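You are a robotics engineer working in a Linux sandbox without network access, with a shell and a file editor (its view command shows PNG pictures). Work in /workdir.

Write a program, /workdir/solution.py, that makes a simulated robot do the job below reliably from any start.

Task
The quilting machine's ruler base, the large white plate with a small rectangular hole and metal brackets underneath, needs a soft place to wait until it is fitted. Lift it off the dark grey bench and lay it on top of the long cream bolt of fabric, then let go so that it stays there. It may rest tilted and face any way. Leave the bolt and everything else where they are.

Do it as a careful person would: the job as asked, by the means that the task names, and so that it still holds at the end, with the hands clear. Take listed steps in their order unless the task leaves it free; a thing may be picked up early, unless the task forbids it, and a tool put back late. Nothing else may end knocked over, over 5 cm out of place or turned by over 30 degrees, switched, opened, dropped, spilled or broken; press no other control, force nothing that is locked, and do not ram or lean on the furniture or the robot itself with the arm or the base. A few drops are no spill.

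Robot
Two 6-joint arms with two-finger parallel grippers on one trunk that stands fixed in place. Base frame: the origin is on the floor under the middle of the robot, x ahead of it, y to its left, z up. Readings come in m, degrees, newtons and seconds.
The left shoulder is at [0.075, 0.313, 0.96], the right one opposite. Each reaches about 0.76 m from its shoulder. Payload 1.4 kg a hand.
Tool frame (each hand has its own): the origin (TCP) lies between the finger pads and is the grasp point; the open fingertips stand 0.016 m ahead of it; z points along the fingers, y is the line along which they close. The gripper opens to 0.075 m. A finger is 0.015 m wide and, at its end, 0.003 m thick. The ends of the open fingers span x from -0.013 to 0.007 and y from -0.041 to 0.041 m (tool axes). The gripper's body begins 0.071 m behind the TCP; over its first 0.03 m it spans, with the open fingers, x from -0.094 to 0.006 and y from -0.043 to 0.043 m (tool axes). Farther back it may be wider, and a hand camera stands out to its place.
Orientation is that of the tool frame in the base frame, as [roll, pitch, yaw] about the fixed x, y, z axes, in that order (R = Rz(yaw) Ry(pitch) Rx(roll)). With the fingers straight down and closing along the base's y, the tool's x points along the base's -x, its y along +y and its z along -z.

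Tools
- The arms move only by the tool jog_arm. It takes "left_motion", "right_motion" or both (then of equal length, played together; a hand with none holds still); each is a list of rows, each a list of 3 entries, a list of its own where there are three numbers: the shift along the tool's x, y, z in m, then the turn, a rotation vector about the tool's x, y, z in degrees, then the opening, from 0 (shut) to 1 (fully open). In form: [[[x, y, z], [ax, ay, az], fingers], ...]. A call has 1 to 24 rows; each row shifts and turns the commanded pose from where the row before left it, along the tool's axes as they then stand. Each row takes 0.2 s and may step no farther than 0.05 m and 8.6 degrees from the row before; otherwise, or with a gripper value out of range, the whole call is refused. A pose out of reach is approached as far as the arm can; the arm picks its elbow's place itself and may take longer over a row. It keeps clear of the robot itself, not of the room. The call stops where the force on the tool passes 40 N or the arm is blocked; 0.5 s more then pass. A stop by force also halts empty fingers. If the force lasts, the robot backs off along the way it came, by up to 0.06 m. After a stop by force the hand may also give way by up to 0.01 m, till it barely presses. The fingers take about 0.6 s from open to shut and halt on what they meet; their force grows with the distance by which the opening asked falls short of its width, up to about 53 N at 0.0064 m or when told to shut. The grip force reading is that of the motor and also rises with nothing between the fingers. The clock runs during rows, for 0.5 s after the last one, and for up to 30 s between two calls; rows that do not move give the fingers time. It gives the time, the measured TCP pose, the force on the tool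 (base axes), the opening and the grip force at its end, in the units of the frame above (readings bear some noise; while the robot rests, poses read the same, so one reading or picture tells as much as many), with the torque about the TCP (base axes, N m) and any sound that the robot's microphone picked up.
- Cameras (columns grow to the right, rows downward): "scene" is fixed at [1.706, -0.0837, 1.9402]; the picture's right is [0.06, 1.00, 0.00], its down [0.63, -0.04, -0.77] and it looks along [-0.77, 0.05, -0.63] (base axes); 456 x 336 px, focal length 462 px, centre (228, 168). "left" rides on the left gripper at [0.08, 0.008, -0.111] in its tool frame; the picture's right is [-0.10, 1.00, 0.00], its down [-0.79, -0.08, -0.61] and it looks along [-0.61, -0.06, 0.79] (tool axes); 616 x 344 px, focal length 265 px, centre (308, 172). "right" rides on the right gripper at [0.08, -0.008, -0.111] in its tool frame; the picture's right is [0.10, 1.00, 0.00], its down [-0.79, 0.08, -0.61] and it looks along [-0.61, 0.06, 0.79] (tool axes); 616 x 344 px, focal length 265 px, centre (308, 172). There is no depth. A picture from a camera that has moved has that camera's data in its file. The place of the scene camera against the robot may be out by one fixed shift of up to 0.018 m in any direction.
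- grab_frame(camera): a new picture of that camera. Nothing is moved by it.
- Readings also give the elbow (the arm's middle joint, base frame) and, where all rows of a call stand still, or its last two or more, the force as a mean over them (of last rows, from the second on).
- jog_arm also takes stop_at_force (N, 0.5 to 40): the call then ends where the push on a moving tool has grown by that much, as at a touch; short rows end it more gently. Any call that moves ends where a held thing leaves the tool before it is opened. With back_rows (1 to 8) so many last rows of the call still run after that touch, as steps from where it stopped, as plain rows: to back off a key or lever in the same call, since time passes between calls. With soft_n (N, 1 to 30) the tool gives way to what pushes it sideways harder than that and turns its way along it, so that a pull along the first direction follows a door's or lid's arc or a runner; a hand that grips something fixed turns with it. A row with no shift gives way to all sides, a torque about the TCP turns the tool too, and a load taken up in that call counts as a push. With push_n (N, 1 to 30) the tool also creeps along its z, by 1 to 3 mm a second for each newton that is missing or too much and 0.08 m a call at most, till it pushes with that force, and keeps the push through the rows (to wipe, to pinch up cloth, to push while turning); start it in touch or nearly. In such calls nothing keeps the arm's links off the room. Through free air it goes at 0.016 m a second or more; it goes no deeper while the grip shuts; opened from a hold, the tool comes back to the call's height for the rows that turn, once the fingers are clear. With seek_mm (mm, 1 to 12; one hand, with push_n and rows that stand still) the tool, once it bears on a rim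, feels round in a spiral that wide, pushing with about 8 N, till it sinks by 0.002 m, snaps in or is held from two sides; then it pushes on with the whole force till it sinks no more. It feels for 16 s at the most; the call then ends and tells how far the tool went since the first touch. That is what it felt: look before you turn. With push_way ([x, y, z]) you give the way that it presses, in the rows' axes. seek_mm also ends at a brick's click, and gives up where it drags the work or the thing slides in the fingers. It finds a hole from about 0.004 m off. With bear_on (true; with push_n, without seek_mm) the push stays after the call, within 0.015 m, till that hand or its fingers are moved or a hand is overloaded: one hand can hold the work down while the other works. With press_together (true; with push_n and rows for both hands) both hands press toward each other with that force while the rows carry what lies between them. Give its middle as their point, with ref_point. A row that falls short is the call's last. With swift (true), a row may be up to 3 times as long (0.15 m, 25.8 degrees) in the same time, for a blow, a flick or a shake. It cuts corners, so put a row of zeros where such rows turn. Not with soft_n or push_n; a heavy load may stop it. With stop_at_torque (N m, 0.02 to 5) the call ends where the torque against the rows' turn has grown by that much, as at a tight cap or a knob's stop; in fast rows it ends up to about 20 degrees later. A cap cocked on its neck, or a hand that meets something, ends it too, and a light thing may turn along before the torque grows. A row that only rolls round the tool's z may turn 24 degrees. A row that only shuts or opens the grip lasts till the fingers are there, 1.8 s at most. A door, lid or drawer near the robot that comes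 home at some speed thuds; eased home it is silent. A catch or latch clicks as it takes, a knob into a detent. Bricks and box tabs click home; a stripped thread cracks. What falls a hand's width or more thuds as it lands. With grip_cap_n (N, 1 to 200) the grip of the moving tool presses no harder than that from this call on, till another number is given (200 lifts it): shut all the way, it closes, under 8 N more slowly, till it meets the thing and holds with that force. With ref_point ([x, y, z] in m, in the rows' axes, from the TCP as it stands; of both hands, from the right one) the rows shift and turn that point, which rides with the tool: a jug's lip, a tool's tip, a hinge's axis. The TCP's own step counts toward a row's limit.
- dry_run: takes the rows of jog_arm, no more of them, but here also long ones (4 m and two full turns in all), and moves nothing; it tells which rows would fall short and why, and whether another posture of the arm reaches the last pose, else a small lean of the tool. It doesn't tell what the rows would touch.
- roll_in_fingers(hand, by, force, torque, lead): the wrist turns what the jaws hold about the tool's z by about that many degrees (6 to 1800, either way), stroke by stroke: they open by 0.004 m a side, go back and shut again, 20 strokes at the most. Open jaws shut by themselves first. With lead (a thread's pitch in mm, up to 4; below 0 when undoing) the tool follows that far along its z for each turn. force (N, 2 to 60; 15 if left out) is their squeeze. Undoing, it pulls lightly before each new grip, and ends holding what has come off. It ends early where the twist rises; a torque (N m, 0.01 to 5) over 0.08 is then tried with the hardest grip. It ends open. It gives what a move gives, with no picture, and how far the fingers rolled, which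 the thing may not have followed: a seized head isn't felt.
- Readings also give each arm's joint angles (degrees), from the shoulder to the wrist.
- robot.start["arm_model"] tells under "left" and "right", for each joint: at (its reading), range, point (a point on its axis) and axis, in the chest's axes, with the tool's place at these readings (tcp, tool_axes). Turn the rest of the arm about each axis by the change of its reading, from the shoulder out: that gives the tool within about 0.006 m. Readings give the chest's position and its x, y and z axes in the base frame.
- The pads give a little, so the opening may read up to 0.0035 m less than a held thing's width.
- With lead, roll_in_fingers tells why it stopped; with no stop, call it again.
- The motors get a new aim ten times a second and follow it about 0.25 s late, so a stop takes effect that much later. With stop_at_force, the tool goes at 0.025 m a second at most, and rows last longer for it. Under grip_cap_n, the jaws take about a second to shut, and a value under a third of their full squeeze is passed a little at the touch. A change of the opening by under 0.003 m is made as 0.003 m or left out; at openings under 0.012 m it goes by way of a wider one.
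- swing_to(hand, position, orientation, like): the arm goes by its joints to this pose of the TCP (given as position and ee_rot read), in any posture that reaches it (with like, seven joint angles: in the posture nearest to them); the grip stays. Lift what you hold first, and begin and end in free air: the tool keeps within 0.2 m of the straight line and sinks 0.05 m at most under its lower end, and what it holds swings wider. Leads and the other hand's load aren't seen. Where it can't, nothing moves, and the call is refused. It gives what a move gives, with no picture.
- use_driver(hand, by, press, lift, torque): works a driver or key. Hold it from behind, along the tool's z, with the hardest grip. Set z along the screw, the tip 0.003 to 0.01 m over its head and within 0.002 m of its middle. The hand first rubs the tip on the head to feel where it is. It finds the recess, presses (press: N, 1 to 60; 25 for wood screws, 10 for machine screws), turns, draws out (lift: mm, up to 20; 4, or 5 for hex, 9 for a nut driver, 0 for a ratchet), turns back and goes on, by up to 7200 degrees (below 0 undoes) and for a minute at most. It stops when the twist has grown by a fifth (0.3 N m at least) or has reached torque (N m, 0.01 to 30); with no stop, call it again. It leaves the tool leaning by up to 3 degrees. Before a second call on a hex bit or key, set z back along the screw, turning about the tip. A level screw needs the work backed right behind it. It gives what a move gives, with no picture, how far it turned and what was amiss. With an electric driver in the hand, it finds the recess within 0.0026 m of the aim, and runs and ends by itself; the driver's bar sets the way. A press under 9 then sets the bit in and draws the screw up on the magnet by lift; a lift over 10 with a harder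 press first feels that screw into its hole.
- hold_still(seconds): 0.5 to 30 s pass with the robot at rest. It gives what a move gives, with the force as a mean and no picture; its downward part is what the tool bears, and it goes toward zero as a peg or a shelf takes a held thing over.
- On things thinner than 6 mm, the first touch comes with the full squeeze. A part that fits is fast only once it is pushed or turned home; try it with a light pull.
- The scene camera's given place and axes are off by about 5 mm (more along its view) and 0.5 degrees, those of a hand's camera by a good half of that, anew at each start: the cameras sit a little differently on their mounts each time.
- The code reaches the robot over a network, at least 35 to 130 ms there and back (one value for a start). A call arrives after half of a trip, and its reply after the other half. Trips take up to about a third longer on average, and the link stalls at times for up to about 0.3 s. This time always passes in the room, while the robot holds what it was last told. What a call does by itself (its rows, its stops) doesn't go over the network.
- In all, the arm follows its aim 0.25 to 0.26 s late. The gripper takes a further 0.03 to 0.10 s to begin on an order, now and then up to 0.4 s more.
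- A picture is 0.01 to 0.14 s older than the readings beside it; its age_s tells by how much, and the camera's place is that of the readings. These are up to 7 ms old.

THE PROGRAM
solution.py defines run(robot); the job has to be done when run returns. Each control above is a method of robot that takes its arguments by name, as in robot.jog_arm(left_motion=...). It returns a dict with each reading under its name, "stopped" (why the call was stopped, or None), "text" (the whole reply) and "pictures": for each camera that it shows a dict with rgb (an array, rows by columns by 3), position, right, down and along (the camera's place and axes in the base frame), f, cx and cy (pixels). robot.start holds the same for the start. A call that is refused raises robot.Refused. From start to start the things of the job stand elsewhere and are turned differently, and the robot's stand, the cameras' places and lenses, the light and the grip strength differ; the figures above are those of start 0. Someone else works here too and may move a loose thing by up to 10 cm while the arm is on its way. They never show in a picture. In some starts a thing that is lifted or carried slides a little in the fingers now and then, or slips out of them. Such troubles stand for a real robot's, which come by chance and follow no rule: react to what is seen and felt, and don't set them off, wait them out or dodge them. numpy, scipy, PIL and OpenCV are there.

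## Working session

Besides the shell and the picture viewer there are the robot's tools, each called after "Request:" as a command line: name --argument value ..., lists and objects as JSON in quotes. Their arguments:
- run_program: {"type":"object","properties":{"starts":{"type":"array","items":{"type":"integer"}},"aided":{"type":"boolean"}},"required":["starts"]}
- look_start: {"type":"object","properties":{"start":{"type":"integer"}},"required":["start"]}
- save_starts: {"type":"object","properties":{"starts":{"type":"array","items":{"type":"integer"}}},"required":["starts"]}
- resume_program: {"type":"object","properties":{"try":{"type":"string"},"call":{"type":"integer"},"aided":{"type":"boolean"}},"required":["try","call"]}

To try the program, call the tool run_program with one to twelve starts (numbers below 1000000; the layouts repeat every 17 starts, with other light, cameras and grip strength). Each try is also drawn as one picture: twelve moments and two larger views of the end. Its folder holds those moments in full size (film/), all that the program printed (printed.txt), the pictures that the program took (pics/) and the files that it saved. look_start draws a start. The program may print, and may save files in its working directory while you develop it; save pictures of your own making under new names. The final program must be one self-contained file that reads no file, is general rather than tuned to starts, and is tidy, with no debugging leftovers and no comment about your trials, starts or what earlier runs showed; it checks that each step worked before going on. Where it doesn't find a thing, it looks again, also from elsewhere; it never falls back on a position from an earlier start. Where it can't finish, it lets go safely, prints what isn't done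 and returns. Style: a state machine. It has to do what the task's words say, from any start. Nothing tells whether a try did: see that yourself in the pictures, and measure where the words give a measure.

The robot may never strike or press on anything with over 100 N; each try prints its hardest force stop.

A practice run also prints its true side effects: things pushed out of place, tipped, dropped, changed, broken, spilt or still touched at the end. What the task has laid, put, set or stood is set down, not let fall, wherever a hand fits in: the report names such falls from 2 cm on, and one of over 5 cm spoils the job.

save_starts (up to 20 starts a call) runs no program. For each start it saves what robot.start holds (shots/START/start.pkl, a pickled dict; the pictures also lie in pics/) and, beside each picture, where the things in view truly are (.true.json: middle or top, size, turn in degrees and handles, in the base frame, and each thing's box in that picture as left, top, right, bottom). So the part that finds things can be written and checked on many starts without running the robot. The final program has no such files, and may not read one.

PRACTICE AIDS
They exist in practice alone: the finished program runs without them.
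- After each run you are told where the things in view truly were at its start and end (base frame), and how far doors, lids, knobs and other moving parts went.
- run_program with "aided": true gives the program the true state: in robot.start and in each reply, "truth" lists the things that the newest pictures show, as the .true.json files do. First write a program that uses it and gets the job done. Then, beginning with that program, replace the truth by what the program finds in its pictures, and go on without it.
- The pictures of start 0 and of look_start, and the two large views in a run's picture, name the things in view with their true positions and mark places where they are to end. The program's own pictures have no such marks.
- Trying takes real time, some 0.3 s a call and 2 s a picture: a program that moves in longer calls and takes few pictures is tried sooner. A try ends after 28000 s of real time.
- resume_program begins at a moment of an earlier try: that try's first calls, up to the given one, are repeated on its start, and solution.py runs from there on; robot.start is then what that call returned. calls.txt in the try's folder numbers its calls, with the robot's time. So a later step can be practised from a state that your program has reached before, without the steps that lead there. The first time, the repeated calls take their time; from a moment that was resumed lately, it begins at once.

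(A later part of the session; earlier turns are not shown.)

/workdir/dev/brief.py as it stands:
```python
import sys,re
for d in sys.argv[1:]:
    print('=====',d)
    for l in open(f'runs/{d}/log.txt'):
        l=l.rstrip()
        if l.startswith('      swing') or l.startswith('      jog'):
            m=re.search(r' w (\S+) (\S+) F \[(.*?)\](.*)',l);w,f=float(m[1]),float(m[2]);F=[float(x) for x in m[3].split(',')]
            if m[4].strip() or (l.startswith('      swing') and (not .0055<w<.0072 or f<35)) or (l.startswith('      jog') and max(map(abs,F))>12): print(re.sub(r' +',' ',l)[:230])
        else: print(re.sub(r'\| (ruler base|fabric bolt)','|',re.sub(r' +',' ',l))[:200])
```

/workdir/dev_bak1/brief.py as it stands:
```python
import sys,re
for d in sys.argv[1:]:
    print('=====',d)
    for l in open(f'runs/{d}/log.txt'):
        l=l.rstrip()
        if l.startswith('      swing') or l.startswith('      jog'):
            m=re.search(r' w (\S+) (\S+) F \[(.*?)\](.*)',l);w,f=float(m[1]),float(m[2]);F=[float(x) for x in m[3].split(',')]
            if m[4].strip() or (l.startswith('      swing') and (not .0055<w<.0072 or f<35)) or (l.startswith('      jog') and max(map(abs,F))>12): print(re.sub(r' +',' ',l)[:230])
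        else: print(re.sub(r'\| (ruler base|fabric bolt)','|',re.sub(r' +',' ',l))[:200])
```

Request:
run_program --starts '[7,15,16,17,18,19,20,22,23,24,25,26]' --aided true

```text
start 7: the program ran to its end; ended at 243 s after 253 calls; force stops 0; side effects: none; picture: runs/018_start7/film.png
truly, at the start (base frame, m): ruler base middle [0.578, 0.213, 0.974], turned 3.0 degrees; fabric bolt middle [0.798, -0.216, 0.967], turned 22.0 degrees; clamp bracket middle [0.528, 0.24, 1.001], slid to 0.0 (shut -0.002, open 0.0); knurled clamp knob middle [0.525, 0.255, 0.958], turned to 0.0 degrees (shut 0.0, open 1584.0); left bench drawer middle [0.575, 0.424, 0.847], slid to 0.0 (shut 0.0, open 0.34); hex key middle [0.7, 0.4, 0.947], turned -80.0 degrees
truly, at the end (base frame, m): ruler base middle [0.789, -0.248, 1.016], turned 73.0 degrees; fabric bolt middle [0.798, -0.216, 0.966], turned 22.0 degrees; clamp bracket middle [0.747, -0.286, 1.043], slid to 0.0 (shut -0.002, open 0.0); knurled clamp knob middle [0.731, -0.283, 1.0], turned to 1.6 degrees (shut 0.0, open 1584.0); right bench drawer middle [0.575, -0.144, 0.847], slid to 0.0 (shut 0.0, open 0.34)
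truly, parts that move: clamp bracket slides from -2 (shut) to 0 (open) mm: 0 at the start, -0.1 to 0 on the way, 0 at the end; knurled clamp knob turns from 0 (shut) to 1584 (open) degrees: 0 at the start, 0 to 1.9 on the way, 1.6 at the end; left bench drawer slides from 0 (shut) to 340 (open) mm: 0 at the start, 0 to 0 on the way, 0 at the end; right bench drawer slides from 0 (shut) to 340 (open) mm: 0 at the start, 0 to 0 on the way, 0 at the end
Done: the ruler base lies on the bolt.

start 15: the program ran to its end; ended at 77 s after 84 calls; force stops 0; side effects: none; picture: runs/018_start15/film.png
truly, at the start (base frame, m): ruler base middle [0.528, 0.263, 0.974], turned 3.0 degrees; fabric bolt middle [0.621, -0.195, 0.967], turned 82.0 degrees; clamp bracket middle [0.478, 0.29, 1.001], slid to 0.0 (shut -0.002, open 0.0); left bench drawer middle [0.525, 0.474, 0.847], slid to 0.0 (shut 0.0, open 0.34); terry wiping pad middle [0.65, 0.59, 0.956]
truly, at the end (base frame, m): ruler base middle [0.624, -0.179, 1.017], turned -9.0 degrees; fabric bolt middle [0.621, -0.195, 0.966], turned 82.0 degrees; clamp bracket middle [0.58, -0.142, 1.043], slid to -0.0 (shut -0.002, open 0.0); knurled clamp knob middle [0.581, -0.127, 1.0], turned to 0.0 degrees (shut 0.0, open 1584.0)
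truly, parts that move: clamp bracket slides from -2 (shut) to 0 (open) mm: 0 at the start, 0 to 0 on the way, -0 at the end; left bench drawer slides from 0 (shut) to 340 (open) mm: 0 at the start, 0 to 0 on the way, 0 at the end; knurled clamp knob turns from 0 (shut) to 1584 (open) degrees: 0 at the start, 0 to 0 on the way, 0 at the end; right bench drawer slides from 0 (shut) to 340 (open) mm: 0 at the start, 0 to 0 on the way, 0 at the end
Done: the ruler base lies on the bolt.

start 16: the program ran to its end; ended at 95 s after 53 calls; force stops 0; side effects: none; picture: runs/018_start16/film.png
truly, at the start (base frame, m): ruler base middle [0.528, 0.263, 0.974], turned 3.0 degrees; fabric bolt middle [0.628, -0.203, 0.967], turned 138.0 degrees; clamp bracket middle [0.478, 0.29, 1.001], slid to 0.0 (shut -0.002, open 0.0); left bench drawer middle [0.525, 0.474, 0.847], slid to 0.0 (shut 0.0, open 0.34); hex key middle [0.65, 0.45, 0.947], turned -80.0 degrees
truly, at the end (base frame, m): ruler base middle [0.528, 0.263, 0.974], turned 3.0 degrees; fabric bolt middle [0.628, -0.203, 0.967], turned 138.0 degrees; clamp bracket middle [0.478, 0.29, 1.001], slid to 0.0 (shut -0.002, open 0.0); right bench drawer middle [0.525, -0.094, 0.847], slid to 0.0 (shut 0.0, open 0.34)
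truly, parts that move: clamp bracket slides from -2 (shut) to 0 (open) mm: 0 at the start, 0 to 0 on the way, 0 at the end; left bench drawer slides from 0 (shut) to 340 (open) mm: 0 at the start, 0 to 0 on the way, 0 at the end; right bench drawer slides from 0 (shut) to 340 (open) mm: 0 at the start, 0 to 0 on the way, 0 at the end
prepare: the right arm has no place to wait
prepare: the right arm has no place to wait
prepare: the right arm has no place to wait
prepare: the right arm has no place to wait
prepare: the right arm has no place to wait
prepare: the right arm has no place to wait
prepare: the right arm has no place to wait
prepare: the right arm has no place to wait
prepare: the right arm has no place to wait
prepare: the right arm has no place to wait
Not done: the ruler base doesn't lie on the bolt.

start 17: the program ran to its end; ended at 93 s after 101 calls; force stops 0; side effects: none; picture: runs/018_start17/film.png
truly, at the start (base frame, m): ruler base middle [0.528, 0.263, 0.974], turned 3.0 degrees; fabric bolt middle [0.647, -0.126, 0.967], turned 153.0 degrees; clamp bracket middle [0.478, 0.29, 1.001], slid to 0.0 (shut -0.002, open 0.0); left bench drawer middle [0.525, 0.474, 0.847], slid to 0.0 (shut 0.0, open 0.34); hex key middle [0.65, 0.45, 0.947], turned -80.0 degrees
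truly, at the end (base frame, m): ruler base middle [0.629, -0.138, 1.016], turned 31.0 degrees; fabric bolt middle [0.647, -0.126, 0.966], turned 153.0 degrees; clamp bracket middle [0.572, -0.139, 1.043], slid to 0.0 (shut -0.002, open 0.0); knurled clamp knob middle [0.562, -0.127, 1.0], turned to 0.1 degrees (shut 0.0, open 1584.0)
truly, parts that move: clamp bracket slides from -2 (shut) to 0 (open) mm: 0 at the start, 0 to 0 on the way, 0 at the end; left bench drawer slides from 0 (shut) to 340 (open) mm: 0 at the start, 0 to 0 on the way, 0 at the end; knurled clamp knob turns from 0 (shut) to 1584 (open) degrees: 0 at the start, 0 to 0.1 on the way, 0.1 at the end; right bench drawer slides from 0 (shut) to 340 (open) mm: 0 at the start, 0 to 0 on the way, 0 at the end
Done: the ruler base lies on the bolt.

start 18: the program ran to its end; ended at 94 s after 99 calls; force stops 0; side effects: none; picture: runs/018_start18/film.png
truly, at the start (base frame, m): ruler base middle [0.528, 0.263, 0.974], turned 3.0 degrees; fabric bolt middle [0.586, -0.223, 0.967], turned 114.0 degrees; clamp bracket middle [0.478, 0.29, 1.001], slid to 0.0 (shut -0.002, open 0.0); left bench drawer middle [0.525, 0.474, 0.847], slid to 0.0 (shut 0.0, open 0.34); terry wiping pad middle [0.65, 0.59, 0.956]
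truly, at the end (base frame, m): ruler base middle [0.576, -0.201, 1.017], turned 17.0 degrees; fabric bolt middle [0.586, -0.223, 0.966], turned 114.0 degrees; clamp bracket middle [0.521, -0.188, 1.043], slid to -0.0 (shut -0.002, open 0.0); knurled clamp knob middle [0.514, -0.174, 1.0], turned to 0.0 degrees (shut 0.0, open 1584.0)
truly, parts that move: clamp bracket slides from -2 (shut) to 0 (open) mm: 0 at the start, 0 to 0 on the way, -0 at the end; left bench drawer slides from 0 (shut) to 340 (open) mm: 0 at the start, 0 to 0 on the way, 0 at the end; knurled clamp knob turns from 0 (shut) to 1584 (open) degrees: 0 at the start, 0 to 0 on the way, 0 at the end; right bench drawer slides from 0 (shut) to 340 (open) mm: 0 at the start, 0 to 0 on the way, 0 at the end
carry: a move was refused (it found no way there; nothing moved)
Done: the ruler base lies on the bolt.

start 19: the program ran to its end; ended at 94 s after 52 calls; force stops 0; side effects: none; picture: runs/018_start19/film.png
truly, at the start (base frame, m): ruler base middle [0.528, 0.263, 0.974], turned 3.0 degrees; fabric bolt middle [0.622, -0.188, 0.967], turned -18.0 degrees; clamp bracket middle [0.478, 0.29, 1.001], slid to 0.0 (shut -0.002, open 0.0); left bench drawer middle [0.525, 0.474, 0.847], slid to 0.0 (shut 0.0, open 0.34); hex key middle [0.65, 0.45, 0.947], turned -80.0 degrees
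truly, at the end (base frame, m): ruler base middle [0.528, 0.263, 0.974], turned 3.0 degrees; fabric bolt middle [0.622, -0.188, 0.967], turned -18.0 degrees; right bench drawer middle [0.525, -0.094, 0.847], slid to 0.0 (shut 0.0, open 0.34)
truly, parts that move: clamp bracket slides from -2 (shut) to 0 (open) mm: 0 at the start, 0 to 0 on the way, 0 at the end; left bench drawer slides from 0 (shut) to 340 (open) mm: 0 at the start, 0 to 0 on the way, 0 at the end; right bench drawer slides from 0 (shut) to 340 (open) mm: 0 at the start, 0 to 0 on the way, 0 at the end
prepare: the right arm has no place to wait
prepare: the right arm has no place to wait
prepare: the right arm has no place to wait
prepare: the right arm has no place to wait
prepare: the right arm has no place to wait
prepare: the right arm has no place to wait
prepare: the right arm has no place to wait
prepare: the right arm has no place to wait
prepare: the right arm has no place to wait
prepare: the right arm has no place to wait
Not done: the ruler base doesn't lie on the bolt.

start 20: the program ran to its end; ended at 93 s after 100 calls; force stops 0; side effects: none; picture: runs/018_start20/film.png
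truly, at the start (base frame, m): ruler base middle [0.528, 0.263, 0.974], turned 3.0 degrees; fabric bolt middle [0.709, -0.194, 0.967], turned 144.0 degrees; clamp bracket middle [0.478, 0.29, 1.001], slid to 0.0 (shut -0.002, open 0.0); left bench drawer middle [0.525, 0.474, 0.847], slid to 0.0 (shut 0.0, open 0.34); terry wiping pad middle [0.65, 0.59, 0.956]
truly, at the end (base frame, m): ruler base middle [0.642, -0.168, 1.016], turned 27.0 degrees; fabric bolt middle [0.709, -0.194, 0.966], turned 144.0 degrees; clamp bracket middle [0.585, -0.164, 1.043], slid to 0.0 (shut -0.002, open 0.0); hex key middle [0.65, 0.45, 0.947], turned -80.0 degrees; knurled clamp knob middle [0.576, -0.151, 1.0], turned to 0.8 degrees (shut 0.0, open 1584.0)
truly, parts that move: clamp bracket slides from -2 (shut) to 0 (open) mm: 0 at the start, 0 to 0 on the way, 0 at the end; left bench drawer slides from 0 (shut) to 340 (open) mm: 0 at the start, 0 to 0 on the way, 0 at the end; knurled clamp knob turns from 0 (shut) to 1584 (open) degrees: 0 at the start, 0 to 0.8 on the way, 0.8 at the end; right bench drawer slides from 0 (shut) to 340 (open) mm: 0 at the start, 0 to 0 on the way, 0 at the end
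Done: the ruler base lies on the bolt.

start 22: the program ran to its end; ended at 92 s after 96 calls; force stops 0; side effects: none; picture: runs/018_start22/film.png
truly, at the start (base frame, m): ruler base middle [0.578, 0.263, 0.974], turned 3.0 degrees; fabric bolt middle [0.767, -0.182, 0.967], turned 154.0 degrees; clamp bracket middle [0.528, 0.29, 1.001], slid to 0.0 (shut -0.002, open 0.0); knurled clamp knob middle [0.525, 0.305, 0.958], turned to 0.0 degrees (shut 0.0, open 1584.0); left bench drawer middle [0.575, 0.474, 0.847], slid to 0.0 (shut 0.0, open 0.34); hex key middle [0.7, 0.45, 0.947], turned -80.0 degrees
truly, at the end (base frame, m): ruler base middle [0.66, -0.153, 1.016], turned 28.0 degrees; fabric bolt middle [0.767, -0.182, 0.966], turned 154.0 degrees
truly, parts that move: clamp bracket slides from -2 (shut) to 0 (open) mm: 0 at the start, 0 to 0 on the way, 0 at the end; knurled clamp knob turns from 0 (shut) to 1584 (open) degrees: 0 at the start, 0 to 0 on the way, 0 at the end; left bench drawer slides from 0 (shut) to 340 (open) mm: 0 at the start, 0 to 0 on the way, 0 at the end; right bench drawer slides from 0 (shut) to 340 (open) mm: 0 at the start, 0 to 0 on the way, 0 at the end
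Done: the ruler base lies on the bolt.

start 23: the program ran to its end; ended at 81 s after 78 calls; force stops 0; side effects: none; picture: runs/018_start23/film.png
truly, at the start (base frame, m): ruler base middle [0.578, 0.263, 0.974], turned 3.0 degrees; fabric bolt middle [0.688, -0.178, 0.967], turned -99.0 degrees; knurled clamp knob middle [0.525, 0.305, 0.958], turned to 0.0 degrees (shut 0.0, open 1584.0); left bench drawer middle [0.575, 0.474, 0.847], slid to 0.0 (shut 0.0, open 0.34)
truly, at the end (base frame, m): ruler base middle [0.69, -0.171, 1.017], turned -11.0 degrees; fabric bolt middle [0.688, -0.178, 0.966], turned -99.0 degrees; clamp bracket middle [0.647, -0.133, 1.043], slid to 0.0 (shut -0.002, open 0.0); knurled clamp knob middle [0.648, -0.118, 1.0], turned to 0.0 degrees (shut 0.0, open 1584.0)
truly, parts that move: knurled clamp knob turns from 0 (shut) to 1584 (open) degrees: 0 at the start, 0 to 0 on the way, 0 at the end; left bench drawer slides from 0 (shut) to 340 (open) mm: 0 at the start, 0 to 0 on the way, 0 at the end; clamp bracket slides from -2 (shut) to 0 (open) mm: 0 at the start, 0 to 0 on the way, 0 at the end; right bench drawer slides from 0 (shut) to 340 (open) mm: 0 at the start, 0 to 0 on the way, 0 at the end
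Done: the ruler base lies on the bolt.

start 24: the program ran to its end; ended at 174 s after 175 calls; force stops 0; side effects: none; picture: runs/018_start24/film.png
truly, at the start (base frame, m): ruler base middle [0.578, 0.213, 0.974], turned 3.0 degrees; fabric bolt middle [0.798, -0.216, 0.967], turned 22.0 degrees; clamp bracket middle [0.528, 0.24, 1.001], slid to 0.0 (shut -0.002, open 0.0); knurled clamp knob middle [0.525, 0.255, 0.958], turned to 0.0 degrees (shut 0.0, open 1584.0); left bench drawer middle [0.575, 0.424, 0.847], slid to 0.0 (shut 0.0, open 0.34); hex key middle [0.7, 0.4, 0.947], turned -80.0 degrees
truly, at the end (base frame, m): ruler base middle [0.78, -0.251, 1.016], turned 74.0 degrees; fabric bolt middle [0.798, -0.216, 0.966], turned 22.0 degrees; clamp bracket middle [0.739, -0.29, 1.043], slid to 0.0 (shut -0.002, open 0.0); knurled clamp knob middle [0.723, -0.288, 1.0], turned to 0.0 degrees (shut 0.0, open 1584.0); right bench drawer middle [0.575, -0.144, 0.847], slid to 0.0 (shut 0.0, open 0.34)
truly, parts that move: clamp bracket slides from -2 (shut) to 0 (open) mm: 0 at the start, 0 to 0 on the way, 0 at the end; knurled clamp knob turns from 0 (shut) to 1584 (open) degrees: 0 at the start, 0 to 0.1 on the way, 0 at the end; left bench drawer slides from 0 (shut) to 340 (open) mm: 0 at the start, 0 to 0 on the way, 0 at the end; right bench drawer slides from 0 (shut) to 340 (open) mm: 0 at the start, 0 to 0 on the way, 0 at the end
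Done: the ruler base lies on the bolt.

start 25: the program ran to its end; ended at 90 s after 98 calls; force stops 0; side effects: none; picture: runs/018_start25/film.png
truly, at the start (base frame, m): ruler base middle [0.528, 0.263, 0.974], turned 3.0 degrees; fabric bolt middle [0.694, -0.083, 0.967], turned 11.0 degrees; clamp bracket middle [0.478, 0.29, 1.001], slid to 0.0 (shut -0.002, open 0.0); left bench drawer middle [0.525, 0.474, 0.847], slid to 0.0 (shut 0.0, open 0.34); hex key middle [0.65, 0.45, 0.947], turned -80.0 degrees; right bench drawer middle [0.525, -0.094, 0.847], slid to 0.0 (shut 0.0, open 0.34)
truly, at the end (base frame, m): ruler base middle [0.672, -0.101, 1.017], turned -55.0 degrees; fabric bolt middle [0.694, -0.083, 0.966], turned 11.0 degrees
truly, parts that move: clamp bracket slides from -2 (shut) to 0 (open) mm: 0 at the start, -0.1 to 0 on the way, 0 at the end; left bench drawer slides from 0 (shut) to 340 (open) mm: 0 at the start, 0 to 0 on the way, 0 at the end; right bench drawer slides from 0 (shut) to 340 (open) mm: 0 at the start, 0 to 0 on the way, 0 at the end; knurled clamp knob turns from 0 (shut) to 1584 (open) degrees: 0 at the start, 0 to 0 on the way, 0 at the end
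Done: the ruler base lies on the bolt.

start 26: the program ran to its end; ended at 90 s after 95 calls; force stops 0; side effects: none; picture: runs/018_start26/film.png
truly, at the start (base frame, m): ruler base middle [0.528, 0.263, 0.974], turned 3.0 degrees; fabric bolt middle [0.693, -0.229, 0.967], turned 26.0 degrees; knurled clamp knob middle [0.475, 0.305, 0.958], turned to 0.0 degrees (shut 0.0, open 1584.0); clamp bracket middle [0.478, 0.29, 1.001], slid to 0.0 (shut -0.002, open 0.0); left bench drawer middle [0.525, 0.474, 0.847], slid to 0.0 (shut 0.0, open 0.34); hex key middle [0.65, 0.45, 0.947], turned -80.0 degrees; terry wiping pad middle [0.65, 0.59, 0.956]
truly, at the end (base frame, m): ruler base middle [0.661, -0.263, 1.017], turned -40.0 degrees; fabric bolt middle [0.693, -0.229, 0.966], turned 26.0 degrees; clamp bracket middle [0.643, -0.209, 1.043], slid to 0.0 (shut -0.002, open 0.0); knurled clamp knob middle [0.651, -0.196, 1.0], turned to 0.0 degrees (shut 0.0, open 1584.0)
truly, parts that move: knurled clamp knob turns from 0 (shut) to 1584 (open) degrees: 0 at the start, 0 to 0 on the way, 0 at the end; clamp bracket slides from -2 (shut) to 0 (open) mm: 0 at the start, 0 to 0 on the way, 0 at the end; left bench drawer slides from 0 (shut) to 340 (open) mm: 0 at the start, 0 to 0 on the way, 0 at the end; right bench drawer slides from 0 (shut) to 340 (open) mm: 0 at the start, 0 to 0 on the way, 0 at the end
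Done: the ruler base lies on the bolt.
```

```bash
cd /workdir && python3 dev/brief.py 018_start7 | grep -v "align" | cut -c1-190; grep -B12 -A22 "TROUBLE" runs/018_start18/log.txt | tr -s ' ' | cut -c1-190
```

```text
===== 018_start7
survey t=0.0 cpu=0.6
 truth | [0.578, 0.213, 0.974] yaw 3.0 tilt 25 | [0.798, -0.216, 0.967] yaw 22.0 tilt 0
 search plate 33540 [0.556 0.196 1.013] yaw 2.5 tilt 25.2 q 1.00 d 0.05
 search bolt 33540 [ 0.777 -0.216 0.945] yaw 22.4 tilt 0.0 q 0.75 d 0.21
 v1 look 1 | [0.557 0.195 1.013] yaw 2.5 tilt 25.2 q 1.00 d 0.05 | [ 0.778 -0.216 0.945] yaw 22.5 tilt 0.0 q 0.75 d 0.21
prepare t=0.0 cpu=1.5
 plan left bolt=False cost 2.81 grip [-0.136 0.09 -0.004] hd -35.0 droop 0.0 roll -0.0 along -0.01 skew 82 goal [0.66 0.04 1.012] yaw 30.0 tilt 25.2
approach t=12.2 cpu=6.0
 truth | [0.578, 0.213, 0.974] yaw 3.0 tilt 25 | [0.798, -0.216, 0.967] yaw 22.0 tilt 0
 search bolt 1495 [ 0.777 -0.216 0.945] yaw 22.4 tilt 0.0 q 0.75 d 0.21
 v3 look 2 | [0.559 0.196 1.013] yaw 2.6 tilt 25.2 q 1.40 d 0.04 | [ 0.78 -0.215 0.945] yaw 22.6 tilt 0.0 q 0.93 d 0.17
take t=19.9 cpu=6.9
 truth | [0.578, 0.213, 0.974] yaw 3.0 tilt 25 | [0.798, -0.216, 0.967] yaw 22.0 tilt 0
 v5 look 2 | [0.559 0.196 1.013] yaw 2.6 tilt 25.2 q 1.40 d 0.04 | [ 0.78 -0.215 0.945] yaw 22.6 tilt 0.0 q 0.94 d 0.16
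 truth | [0.578, 0.213, 0.974] yaw 3.0 tilt 25 | [0.798, -0.216, 0.967] yaw 22.0 tilt 0
 v6 look 2 | [0.559 0.196 1.013] yaw 2.6 tilt 25.2 q 1.38 d 0.04 | [ 0.78 -0.215 0.945] yaw 22.6 tilt 0.0 q 0.93 d 0.17
lift t=28.7 cpu=7.2
carry t=36.3 cpu=7.2
 truth | [0.571, 0.216, 1.038] yaw 5.0 tilt 27 | [0.798, -0.216, 0.967] yaw 22.0 tilt 0
 v7 look 2 | [0.558 0.198 1.075] yaw 4.7 tilt 27.7 q 1.36 d 0.06 | [ 0.781 -0.215 0.945] yaw 22.6 tilt 0.0 q 0.94 d 0.16
 plan left bolt=False cost 0.00 grip [-0.13 0.083 -0.004] hd -31.6 droop 2.3 roll -1.1 along -0.01 skew 83 goal [0.66 0.04 1.012] yaw 30.0 tilt 25.2
carry t=40.0 cpu=7.4
 truth | [0.575, 0.215, 1.056] yaw 4.0 tilt 25 | [0.798, -0.216, 0.967] yaw 22.0 tilt 0
 v8 look 2 | [0.559 0.198 1.094] yaw 4.7 tilt 25.5 q 1.33 d 0.08 | [ 0.781 -0.215 0.945] yaw 22.6 tilt 0.0 q 0.94 d 0.16
 plan left bolt=False cost 0.00 grip [-0.13 0.082 -0.007] hd -31.5 droop 2.3 roll -1.1 along -0.01 skew 83 goal [0.66 0.04 1.012] yaw 30.0 tilt 25.2
carry t=60.7 cpu=7.6
 truth | [0.671, 0.058, 1.05] yaw 29.0 tilt 26 | [0.798, -0.216, 0.967] yaw 22.0 tilt 0
 v9 look 2 | [0.665 0.043 1.086] yaw 29.2 tilt 26.7 q 1.30 d 0.08 | [ 0.785 -0.213 0.945] yaw 22.6 tilt 0.1 q 0.94 d 0.16
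 plan left bolt=False cost 0.00 grip [-0.136 0.084 -0.001] hd -30.4 droop 3.3 roll 0.8 along -0.02 skew 83 goal [0.66 0.04 1.012] yaw 30.0 tilt 25.2
set_down t=60.7 cpu=7.8
 truth | [0.667, 0.055, 0.976] yaw 29.0 tilt 24 | [0.798, -0.216, 0.967] yaw 22.0 tilt 0
 v10 look 2 | [0.659 0.041 1.012] yaw 29.7 tilt 25.3 q 1.29 d 0.13 | [ 0.783 -0.214 0.945] yaw 22.6 tilt 0.0 q 0.94 d 0.16
let_go t=72.0 cpu=7.9
survey t=77.6 cpu=7.9
 truth | [0.668, 0.055, 0.974] yaw 29.0 tilt 25 | [0.798, -0.216, 0.967] yaw 22.0 tilt 0
 v11 look 2 | [0.66 0.04 1.011] yaw 29.6 tilt 26.0 q 1.40 d 0.09 | [ 0.783 -0.214 0.945] yaw 22.6 tilt 0.0 q 0.93 d 0.17
prepare t=77.6 cpu=8.1
 plan right bolt=True cost 1.47 grip [-0.136 0.09 -0.004] hd -35.0 droop 0.0 roll -0.0 along 0.00 skew 35 goal [ 0.794 -0.24 1.057] yaw 77.6 tilt 25.2
approach t=88.9 cpu=8.5
 truth | [0.668, 0.055, 0.974] yaw 29.0 tilt 25 | [0.798, -0.216, 0.967] yaw 22.0 tilt 0
 search plate 10500 [0.658 0.039 1.014] yaw 29.0 tilt 25.8 q 0.79 d 0.18
 search bolt 1456 [ 0.778 -0.216 0.945] yaw 22.5 tilt 0.0 q 0.75 d 0.21
 v13 look 2 | [0.654 0.039 1.009] yaw 29.6 tilt 23.7 q 1.14 d 0.11 | [ 0.781 -0.215 0.945] yaw 22.5 tilt 0.0 q 0.97 d 0.26
take t=96.5 cpu=9.6
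 truth | [0.668, 0.055, 0.974] yaw 29.0 tilt 25 | [0.798, -0.216, 0.967] yaw 22.0 tilt 0
 search bolt 1443 [ 0.78 -0.216 0.945] yaw 22.5 tilt 0.0 q 0.95 d 0.26
 v16 look 2 | [0.652 0.039 1.009] yaw 29.6 tilt 23.7 q 1.16 d 0.11 | [ 0.781 -0.216 0.945] yaw 22.5 tilt 0.1 q 0.95 d 0.26
 truth | [0.668, 0.055, 0.974] yaw 29.0 tilt 25 | [0.798, -0.216, 0.967] yaw 22.0 tilt 0
 search bolt 1456 [ 0.78 -0.215 0.945] yaw 22.4 tilt 0.0 q 0.90 d 0.25
 v17 look 2 | [0.655 0.04 1.009] yaw 29.6 tilt 23.8 q 0.96 d 0.17 | [ 0.781 -0.215 0.945] yaw 22.4 tilt 0.1 q 0.90 d 0.25
lift t=105.4 cpu=10.4
carry t=113.0 cpu=10.4
 truth | [0.664, 0.058, 1.052] yaw 28.0 tilt 23 | [0.798, -0.216, 0.967] yaw 22.0 tilt 0
 search plate 10500 [0.644 0.043 1.08 ] yaw 28.7 tilt 23.0 q 0.97 d 0.22
 search bolt 1469 [ 0.781 -0.215 0.945] yaw 22.5 tilt 0.0 q 0.73 d 0.24
 v18 look 2 | [0.644 0.043 1.081] yaw 28.8 tilt 23.0 q 0.98 d 0.21 | [ 0.782 -0.215 0.945] yaw 22.5 tilt 0.0 q 0.73 d 0.24
 plan right bolt=True cost 0.97 grip [-0.113 0.085 0.019] hd -32.1 droop 3.1 roll 0.3 along -0.02 skew 35 goal [ 0.774 -0.248 1.057] yaw 77.5 tilt 25.2
carry t=132.4 cpu=11.2
 truth | [0.736, -0.068, 1.057] yaw 52.0 tilt 27 | [0.798, -0.216, 0.967] yaw 22.0 tilt 0
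 search plate 10500 [ 0.713 -0.083 1.079] yaw 53.5 tilt 29.8 q 0.72 d 0.42
 search bolt 1469 [ 0.779 -0.217 0.945] yaw 22.6 tilt 0.0 q 0.54 d 0.21
 v19 look 2 | [ 0.717 -0.081 1.08 ] yaw 53.4 tilt 28.8 q 0.73 d 0.43 | [ 0.782 -0.215 0.945] yaw 22.6 tilt 0.0 q 0.53 d 0.22
 plan right bolt=True cost 0.75 grip [-0.119 0.08 0.026] hd -31.5 droop 6.7 roll 2.3 along -0.02 skew 35 goal [ 0.774 -0.248 1.057] yaw 77.6 tilt 25.2
carry t=151.8 cpu=12.0
 truth | [0.793, -0.231, 1.077] yaw 76.0 tilt 24 | [0.798, -0.216, 0.967] yaw 22.0 tilt 0
 search plate 10500 [ 0.796 -0.235 1.119] yaw 75.7 tilt 24.5 q 0.78 d 0.44
 search bolt 1456 [ 0.78 -0.217 0.945] yaw 22.9 tilt 0.0 q 0.28 d 0.34
 v20 look 2 | [ 0.796 -0.235 1.118] yaw 75.6 tilt 24.0 q 0.79 d 0.44 | [ 0.78 -0.217 0.945] yaw 22.9 tilt 0.0 q 0.29 d 0.33
 plan right bolt=True cost 1.08 grip [-0.137 0.085 0.005] hd -30.9 droop 2.8 roll 3.2 along 0.00 skew 35 goal [ 0.791 -0.242 1.057] yaw 77.9 tilt 25.2
carry t=156.1 cpu=12.8
 truth | [0.786, -0.239, 1.053] yaw 78.0 tilt 24 | [0.798, -0.216, 0.967] yaw 22.0 tilt 0
 search plate 10500 [ 0.796 -0.239 1.101] yaw 78.1 tilt 24.2 q 0.84 d 0.40
 search bolt 1456 [ 0.779 -0.217 0.945] yaw 22.8 tilt 0.0 q 0.27 d 0.35
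 v21 look 2 | [ 0.795 -0.239 1.1 ] yaw 78.3 tilt 24.1 q 0.81 d 0.42 | [ 0.778 -0.217 0.945] yaw 22.6 tilt 0.0 q 0.28 d 0.34
 plan right bolt=True cost 0.94 grip [-0.14 0.087 -0.001] hd -30.8 droop 2.7 roll 3.0 along 0.00 skew 35 goal [ 0.789 -0.242 1.057] yaw 77.6 tilt 25.2
set_down t=156.1 cpu=13.6
 truth | [0.787, -0.244, 1.021] yaw 76.0 tilt 24 | [0.798, -0.216, 0.967] yaw 22.0 tilt 0
 search plate 10500 [ 0.773 -0.253 1.047] yaw 77.2 tilt 25.3 q 0.87 d 0.38
 search bolt 1508 [ 0.783 -0.216 0.945] yaw 23.0 tilt 0.0 q 0.30 d 0.36
 v22 look 2 | [ 0.773 -0.252 1.046] yaw 77.2 tilt 25.2 q 0.84 d 0.40 | [ 0.783 -0.217 0.945] yaw 23.3 tilt 0.0 q 0.28 d 0.38
lift t=167.2 cpu=14.4
carry t=174.8 cpu=14.4
 truth | [0.78, -0.244, 1.062] yaw 77.0 tilt 26 | [0.798, -0.216, 0.967] yaw 22.0 tilt 0
 search plate 10500 [ 0.766 -0.253 1.086] yaw 79.1 tilt 28.6 q 0.81 d 0.41
 search bolt 1456 [ 0.782 -0.216 0.945] yaw 22.8 tilt 0.0 q 0.27 d 0.39
 v23 look 2 | [ 0.768 -0.252 1.087] yaw 78.0 tilt 27.7 q 0.87 d 0.39 | [ 0.782 -0.216 0.945] yaw 23.1 tilt 0.0 q 0.26 d 0.40
 plan right bolt=True cost 1.24 grip [-0.128 0.08 0.021] hd -29.9 droop 5.2 roll 3.8 along -0.02 skew 35 goal [ 0.775 -0.25 1.057] yaw 78.1 tilt 25.2
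set_down t=174.8 cpu=15.3
 truth | [0.793, -0.25, 1.02] yaw 74.0 tilt 26 | [0.798, -0.216, 0.967] yaw 22.0 tilt 0
 search plate 10500 [ 0.819 -0.248 1.082] yaw 70.8 tilt 23.7 q 0.81 d 0.38
 search bolt 1456 [ 0.78 -0.216 0.945] yaw 22.7 tilt 0.0 q 0.29 d 0.37
 v24 look 2 | [ 0.819 -0.247 1.082] yaw 71.2 tilt 23.5 q 0.81 d 0.38 | [ 0.779 -0.216 0.945] yaw 22.6 tilt 0.0 q 0.25 d 0.40
lift t=186.7 cpu=16.2
carry t=192.0 cpu=16.2
 truth | [0.791, -0.249, 1.042] yaw 75.0 tilt 26 | [0.798, -0.216, 0.967] yaw 22.0 tilt 0
 search plate 10500 [ 0.779 -0.258 1.067] yaw 75.7 tilt 27.4 q 0.81 d 0.41
 search bolt 1495 [ 0.782 -0.216 0.945] yaw 22.9 tilt 0.0 q 0.27 d 0.40
 v25 look 2 | [ 0.78 -0.258 1.067] yaw 75.8 tilt 27.3 q 0.83 d 0.41 | [ 0.783 -0.217 0.945] yaw 23.2 tilt 0.0 q 0.26 d 0.40
 plan right bolt=True cost 0.97 grip [-0.128 0.081 0.021] hd -28.5 droop 4.8 roll 4.2 along -0.02 skew 35 goal [ 0.775 -0.25 1.057] yaw 78.2 tilt 25.2
carry t=193.8 cpu=17.0
 truth | [0.79, -0.25, 1.052] yaw 75.0 tilt 26 | [0.798, -0.216, 0.967] yaw 22.0 tilt 0
 search plate 10500 [ 0.781 -0.257 1.079] yaw 75.4 tilt 27.3 q 0.81 d 0.42
 search bolt 1456 [ 0.782 -0.217 0.945] yaw 23.4 tilt 0.0 q 0.26 d 0.40
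 v26 look 2 | [ 0.782 -0.257 1.078] yaw 75.4 tilt 27.3 q 0.79 d 0.44 | [ 0.783 -0.217 0.945] yaw 23.3 tilt 0.0 q 0.28 d 0.38
 plan right bolt=True cost 0.94 grip [-0.128 0.083 0.019] hd -28.6 droop 4.6 roll 4.0 along -0.02 skew 35 goal [ 0.776 -0.25 1.057] yaw 78.3 tilt 25.2
set_down t=193.8 cpu=17.8
 truth | [0.783, -0.245, 1.02] yaw 75.0 tilt 27 | [0.798, -0.216, 0.967] yaw 22.0 tilt 0
 search plate 10500 [ 0.801 -0.246 1.072] yaw 74.1 tilt 26.1 q 0.79 d 0.43
 search bolt 1456 [ 0.785 -0.224 0.945] yaw 25.4 tilt 0.0 q 0.32 d 0.33
 v27 look 2 | [ 0.801 -0.246 1.073] yaw 74.0 tilt 26.0 q 0.79 d 0.42 | [ 0.779 -0.216 0.945] yaw 22.4 tilt 0.0 q 0.31 d 0.33
lift t=202.4 cpu=18.6
carry t=208.5 cpu=18.6
 truth | [0.777, -0.245, 1.051] yaw 76.0 tilt 28 | [0.798, -0.216, 0.967] yaw 22.0 tilt 0
 search plate 10500 [ 0.759 -0.257 1.07 ] yaw 77.3 tilt 32.1 q 0.84 d 0.38
 search bolt 1495 [ 0.778 -0.216 0.945] yaw 22.6 tilt 0.0 q 0.26 d 0.38
 v28 look 2 | [ 0.804 -0.242 1.109] yaw 74.5 tilt 27.2 q 0.88 d 0.37 | [ 0.778 -0.218 0.945] yaw 23.1 tilt 0.0 q 0.24 d 0.39
 plan right bolt=True cost 1.72 grip [-0.15 0.094 -0.012] hd -27.0 droop 0.9 roll 3.8 along 0.02 skew 40 goal [ 0.808 -0.239 1.057] yaw 73.1 tilt 25.2
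set_down t=208.5 cpu=19.4
 truth | [0.788, -0.248, 1.02] yaw 73.0 tilt 24 | [0.798, -0.216, 0.967] yaw 22.0 tilt 0
 search plate 10500 [ 0.838 -0.234 1.102] yaw 69.7 tilt 17.2 q 0.62 d 0.44
 search bolt 1482 [ 0.78 -0.216 0.945] yaw 22.7 tilt 0.0 q 0.34 d 0.31
 v29 look 2 | [ 0.801 -0.248 1.071] yaw 71.7 tilt 23.9 q 0.84 d 0.40 | [ 0.779 -0.216 0.945] yaw 22.6 tilt 0.0 q 0.35 d 0.30
let_go t=219.5 cpu=20.2
survey t=225.3 cpu=20.2
 truth | [0.789, -0.248, 1.016] yaw 73.0 tilt 26 | [0.798, -0.216, 0.966] yaw 22.0 tilt 0
 search plate 10500 [ 0.806 -0.249 1.069] yaw 71.7 tilt 25.6 q 0.93 d 0.37
 search plate 33540 [ 0.771 -0.261 1.037] yaw 74.7 tilt 29.4 q 0.84 d 0.39
 search bolt 1495 [ 0.78 -0.215 0.945] yaw 22.4 tilt 0.0 q 0.33 d 0.33
 v30 look 2 | [ 0.806 -0.248 1.069] yaw 71.6 tilt 25.4 q 0.94 d 0.35 | [ 0.778 -0.214 0.945] yaw 22.1 tilt 0.0 q 0.31 d 0.34
withdraw t=225.3 cpu=21.7
survey t=241.3 cpu=22.0
 truth | [0.789, -0.248, 1.016] yaw 73.0 tilt 26 | [0.798, -0.216, 0.966] yaw 22.0 tilt 0
 search plate 10500 [ 0.806 -0.249 1.069] yaw 71.6 tilt 25.8 q 0.93 d 0.36
 search plate 33540 [ 0.755 -0.27 1.025] yaw 178.0 tilt 25.7 q 0.36 d 0.53
 search bolt 1495 [ 0.778 -0.215 0.945] yaw 22.2 tilt 0.0 q 0.33 d 0.33
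 v32 look 3 | [ 0.801 -0.249 1.068] yaw 71.9 tilt 24.9 q 0.91 d 0.45 | [ 0.78 -0.217 0.945] yaw 22.7 tilt 0.0 q 0.39 d 0.32
finish t=241.3 cpu=23.7
 swing l t 59.5 q [ 51.7 6.5 109.6 -15.2 134. 77.4] off [ 0.3 -3. -4.9 -16.4 1.9 3.9] e [ 0.004 -0.008 -0.132] w 0.0066 54.7 F [-4.4, 7.2, -12.0] 
 swing l t 60.3 q [ 53.6 9. 106.4 -14.2 136.9 78.4] off [ 0.1 -2.9 -4.8 -15.6 1.7 3.8] e [ 0.003 -0.009 -0.127] w 0.0066 55.0 F [-4.1, 7.4, -10.6] 
 swing l t 61.1 q [ 55.1 11.7 102.9 -12.5 139.2 79.4] off [ 0.2 -3. -4.5 -15.4 1.8 3.6] e [ 0.003 -0.008 -0.124] w 0.0066 55.2 F [-4.3, 6.3, -14.9] 
 swing l t 61.9 q [ 56.6 14.4 99.6 -11.3 141.2 79.9] off [ 0.2 -3.1 -4.6 -14.6 2.3 4. ] e [ 0.002 -0.009 -0.122] w 0.0066 55.4 F [-3.3, 7.1, -10.9] 
 swing l t 62.7 q [ 57.8 16.8 96.3 -9.6 143.2 81.1] off [ 0.2 -3.1 -4.5 -14.2 2.4 3.7] e [ 0.002 -0.009 -0.118] w 0.0066 54.8 F [-6.0, 11.4, -13.3] 
 swing l t 63.5 q [ 59.1 19.1 93. -7.8 145. 81.8] off [ 0.2 -3. -4.5 -13.9 2.6 3.8] e [ 0.001 -0.009 -0.115] w 0.0066 55.1 F [-4.4, 8.9, -11.7] 
 swing l t 64.3 q [ 60.1 21.2 89.7 -5.6 146.4 82.7] off [ 0.1 -3.1 -4.2 -14.1 2.9 3.6] e [-0. -0.011 -0.114] w 0.0066 54.7 F [-4.4, 10.2, -12.1] 
 swing l t 65.2 q [ 61. 23.5 86.6 -4.6 148.3 83.1] off [ 0.1 -3.2 -4.2 -13.2 2.8 3.9] e [ 0.001 -0.01 -0.111] w 0.0066 54.8 F [-3.4, 7.8, -11.8] 
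 swing l t 66.0 q [ 61.9 25.5 83.5 -2.7 149.4 83.9] off [ 0.1 -3. -4.4 -12.9 3.2 4. ] e [-0. -0.011 -0.109] w 0.0066 54.8 F [-6.5, 12.5, -12.6] 
 swing l t 66.8 q [ 62.5 27.4 80.3 -0.3 150.5 85.5] off [ 0.2 -3.1 -4. -13.3 3.5 3.2] e [ 0. -0.011 -0.108] w 0.0066 54.9 F [-2.6, 7.8, -11.3] 
 swing l t 67.6 q [ 63.2 29.3 77.5 0.9 151.6 85.8] off [ 0.2 -3.1 -4.1 -12.6 3.7 3.4] e [ 0. -0.012 -0.106] w 0.0066 54.8 F [-3.4, 8.0, -11.5] 
 swing l t 68.4 q [ 64. 31.4 74.3 2.2 153.1 85.9] off [ 0.1 -3.2 -4.1 -11.7 3.5 4. ] e [ 0. -0.013 -0.104] w 0.0066 55.0 F [-3.2, 9.2, -12.1] 
 TROUBLE a move was refused (it found no way there; nothing moved)
recover t=68.4 cpu=3.8
 swing l t 69.3 q [ 64.6 33.3 73.8 2.1 153.7 86.7] off [ 0.1 -3.2 -4. -12.2 4. 4. ] e [-0.001 -0.011 -0.105] w 0.0066 55.6 F [-1.3, 2.8, -8.2] 
 swing l t 70.1 q [ 64.5 33.4 74.9 0.1 153.7 86.7] off [ 0.1 -3.4 -2.1 -13.3 3.8 3.8] e [-0.001 -0.012 -0.096] w 0.0066 54.9 F [0.8, -1.9, -5.7] 
 swing l t 70.8 q [ 64.6 33.9 76.5 -2. 153.9 86.7] off [ 0.2 -3. -2.8 -12.5 3.9 4.2] e [-0.002 -0.01 -0.094] w 0.0066 54.6 F [0.1, -0.4, -5.6] 
 swing l t 71.6 q [ 64.6 34. 76.6 -2.4 153.9 86.5] off [ 0.2 -2.5 -2.1 -9.8 3.1 3.6] e [-0.002 -0.007 -0.074] w 0.0066 55.0 F [2.1, -3.3, -5.1] 
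 swing l t 72.4 q [ 64.7 34.1 76.9 -2.6 154. 85.6] off [ 0. -1.9 -1.6 -7.2 2.2 3.8] e [-0.003 -0.003 -0.058] w 0.0062 55.1 F [0.2, -2.7, -1.1] 
 swing l t 73.2 q [ 64.7 34.1 77.1 -1.9 154.1 85.3] off [-0. -1.3 -1. -5.5 1.3 3.4] e [-0.003 -0. -0.04 ] w 0.006 55.1 F [1.4, -5.3, -0.9] 
 swing l t 74.0 q [ 64.8 34.2 77.2 -2.1 154.2 85.1] off [-0.1 -0.8 -0.2 -2.9 0.4 2.8] e [-0.002 0. -0.02 ] w 0.0059 54.5 F [1.5, -3.2, -0.7] 
 swing l t 74.8 q [ 64.8 34.2 77.3 -2.1 154. 84.8] off [-0.2 -0.1 0.5 -0.6 -0.1 2.4] e [-0.001 -0. -0.001] w 0.0059 55.1 F [2.5, -6.9, 2.9] 
 swing l t 75.5 q [ 64.9 34.2 77.3 -2. 154. 84.1] off [-0.1 0. 0. -0.1 0. 0.7] e [-0.001 -0. -0.001] w 0.0059 55.0 F [-0.7, 0.2, -0.3] 
 swing l t 76.3 q [ 64.9 34.2 77.3 -2. 154. 84. ] off [ 0. -0. 0. -0. 0. 0.1] e [-0. -0. 0.] w 0.0059 55.0 F [-0.7, 1.5, -0.6] 
let_go t=76.3 cpu=3.8
 jog_a l t 78.3 q [ 64.9 34.1 77.3 -2. 154. 84. ] off [ 0. 0.1 0. -0. 0. 0.1] e [-0. -0. 0.] w 0.0601 0.1 F [0.6, -1.4, 0.2] 
 jog_a l t 81.1 q [ 76. 28.5 80.6 14.2 163.7 97.2] off [ 0.3 -0.8 -0.7 0.9 0.6 0.9] e [ 0.002 -0.002 -0.011] w 0.0601 0.0 F [1.7, 0.9, -2.3] 
survey t=81.1 cpu=3.8
 truth | ruler base [0.576, -0.201, 1.017] yaw 17.0 tilt 25 | fabric bolt [0.586, -0.223, 0.966] yaw 114.0 tilt 0
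 v11 look 2 | [ 0.576 -0.213 1.056] yaw 17.8 tilt 25.7 q 1.39 d 0.03 | [ 0.579 -0.217 0.945] yaw -66.1 tilt 0.1 q 0.50 d 0.09
withdraw t=81.1 cpu=4.0
 jog_a l t 87.0 q [ 69.3 -6.8 80.3 45.5 152. 4.8] off [ -9.5 -22.9 -10.1 33.2 -35.2 -101.2] e [ 0.059 -0.149 -0.085] w 0.0601 0.1 F [-1.3, -4.8, 6.1] 
 jog_a l t 92.4 q [ 62.1 -26.1 73.2 74.4 119.2 -88. ] off [-2.3 -3.6 -3. 4.3 -2.4 -8.4] e [ 0.014 -0.03 -0.017] w 0.0601 0.1 F [2.3, -0.2, 0.0] 
 jog_a l t 93.4 q [ 58.8 -29.1 70.3 78.3 115.2 -96.8] off [ 1. -0.6 -0.1 0.4 1.6 0.4] e [ 0.002 -0.005 -0.002] w 0.0601 0.0 F [3.2, 0.6, -4.5] 
survey t=93.4 cpu=4.3
```

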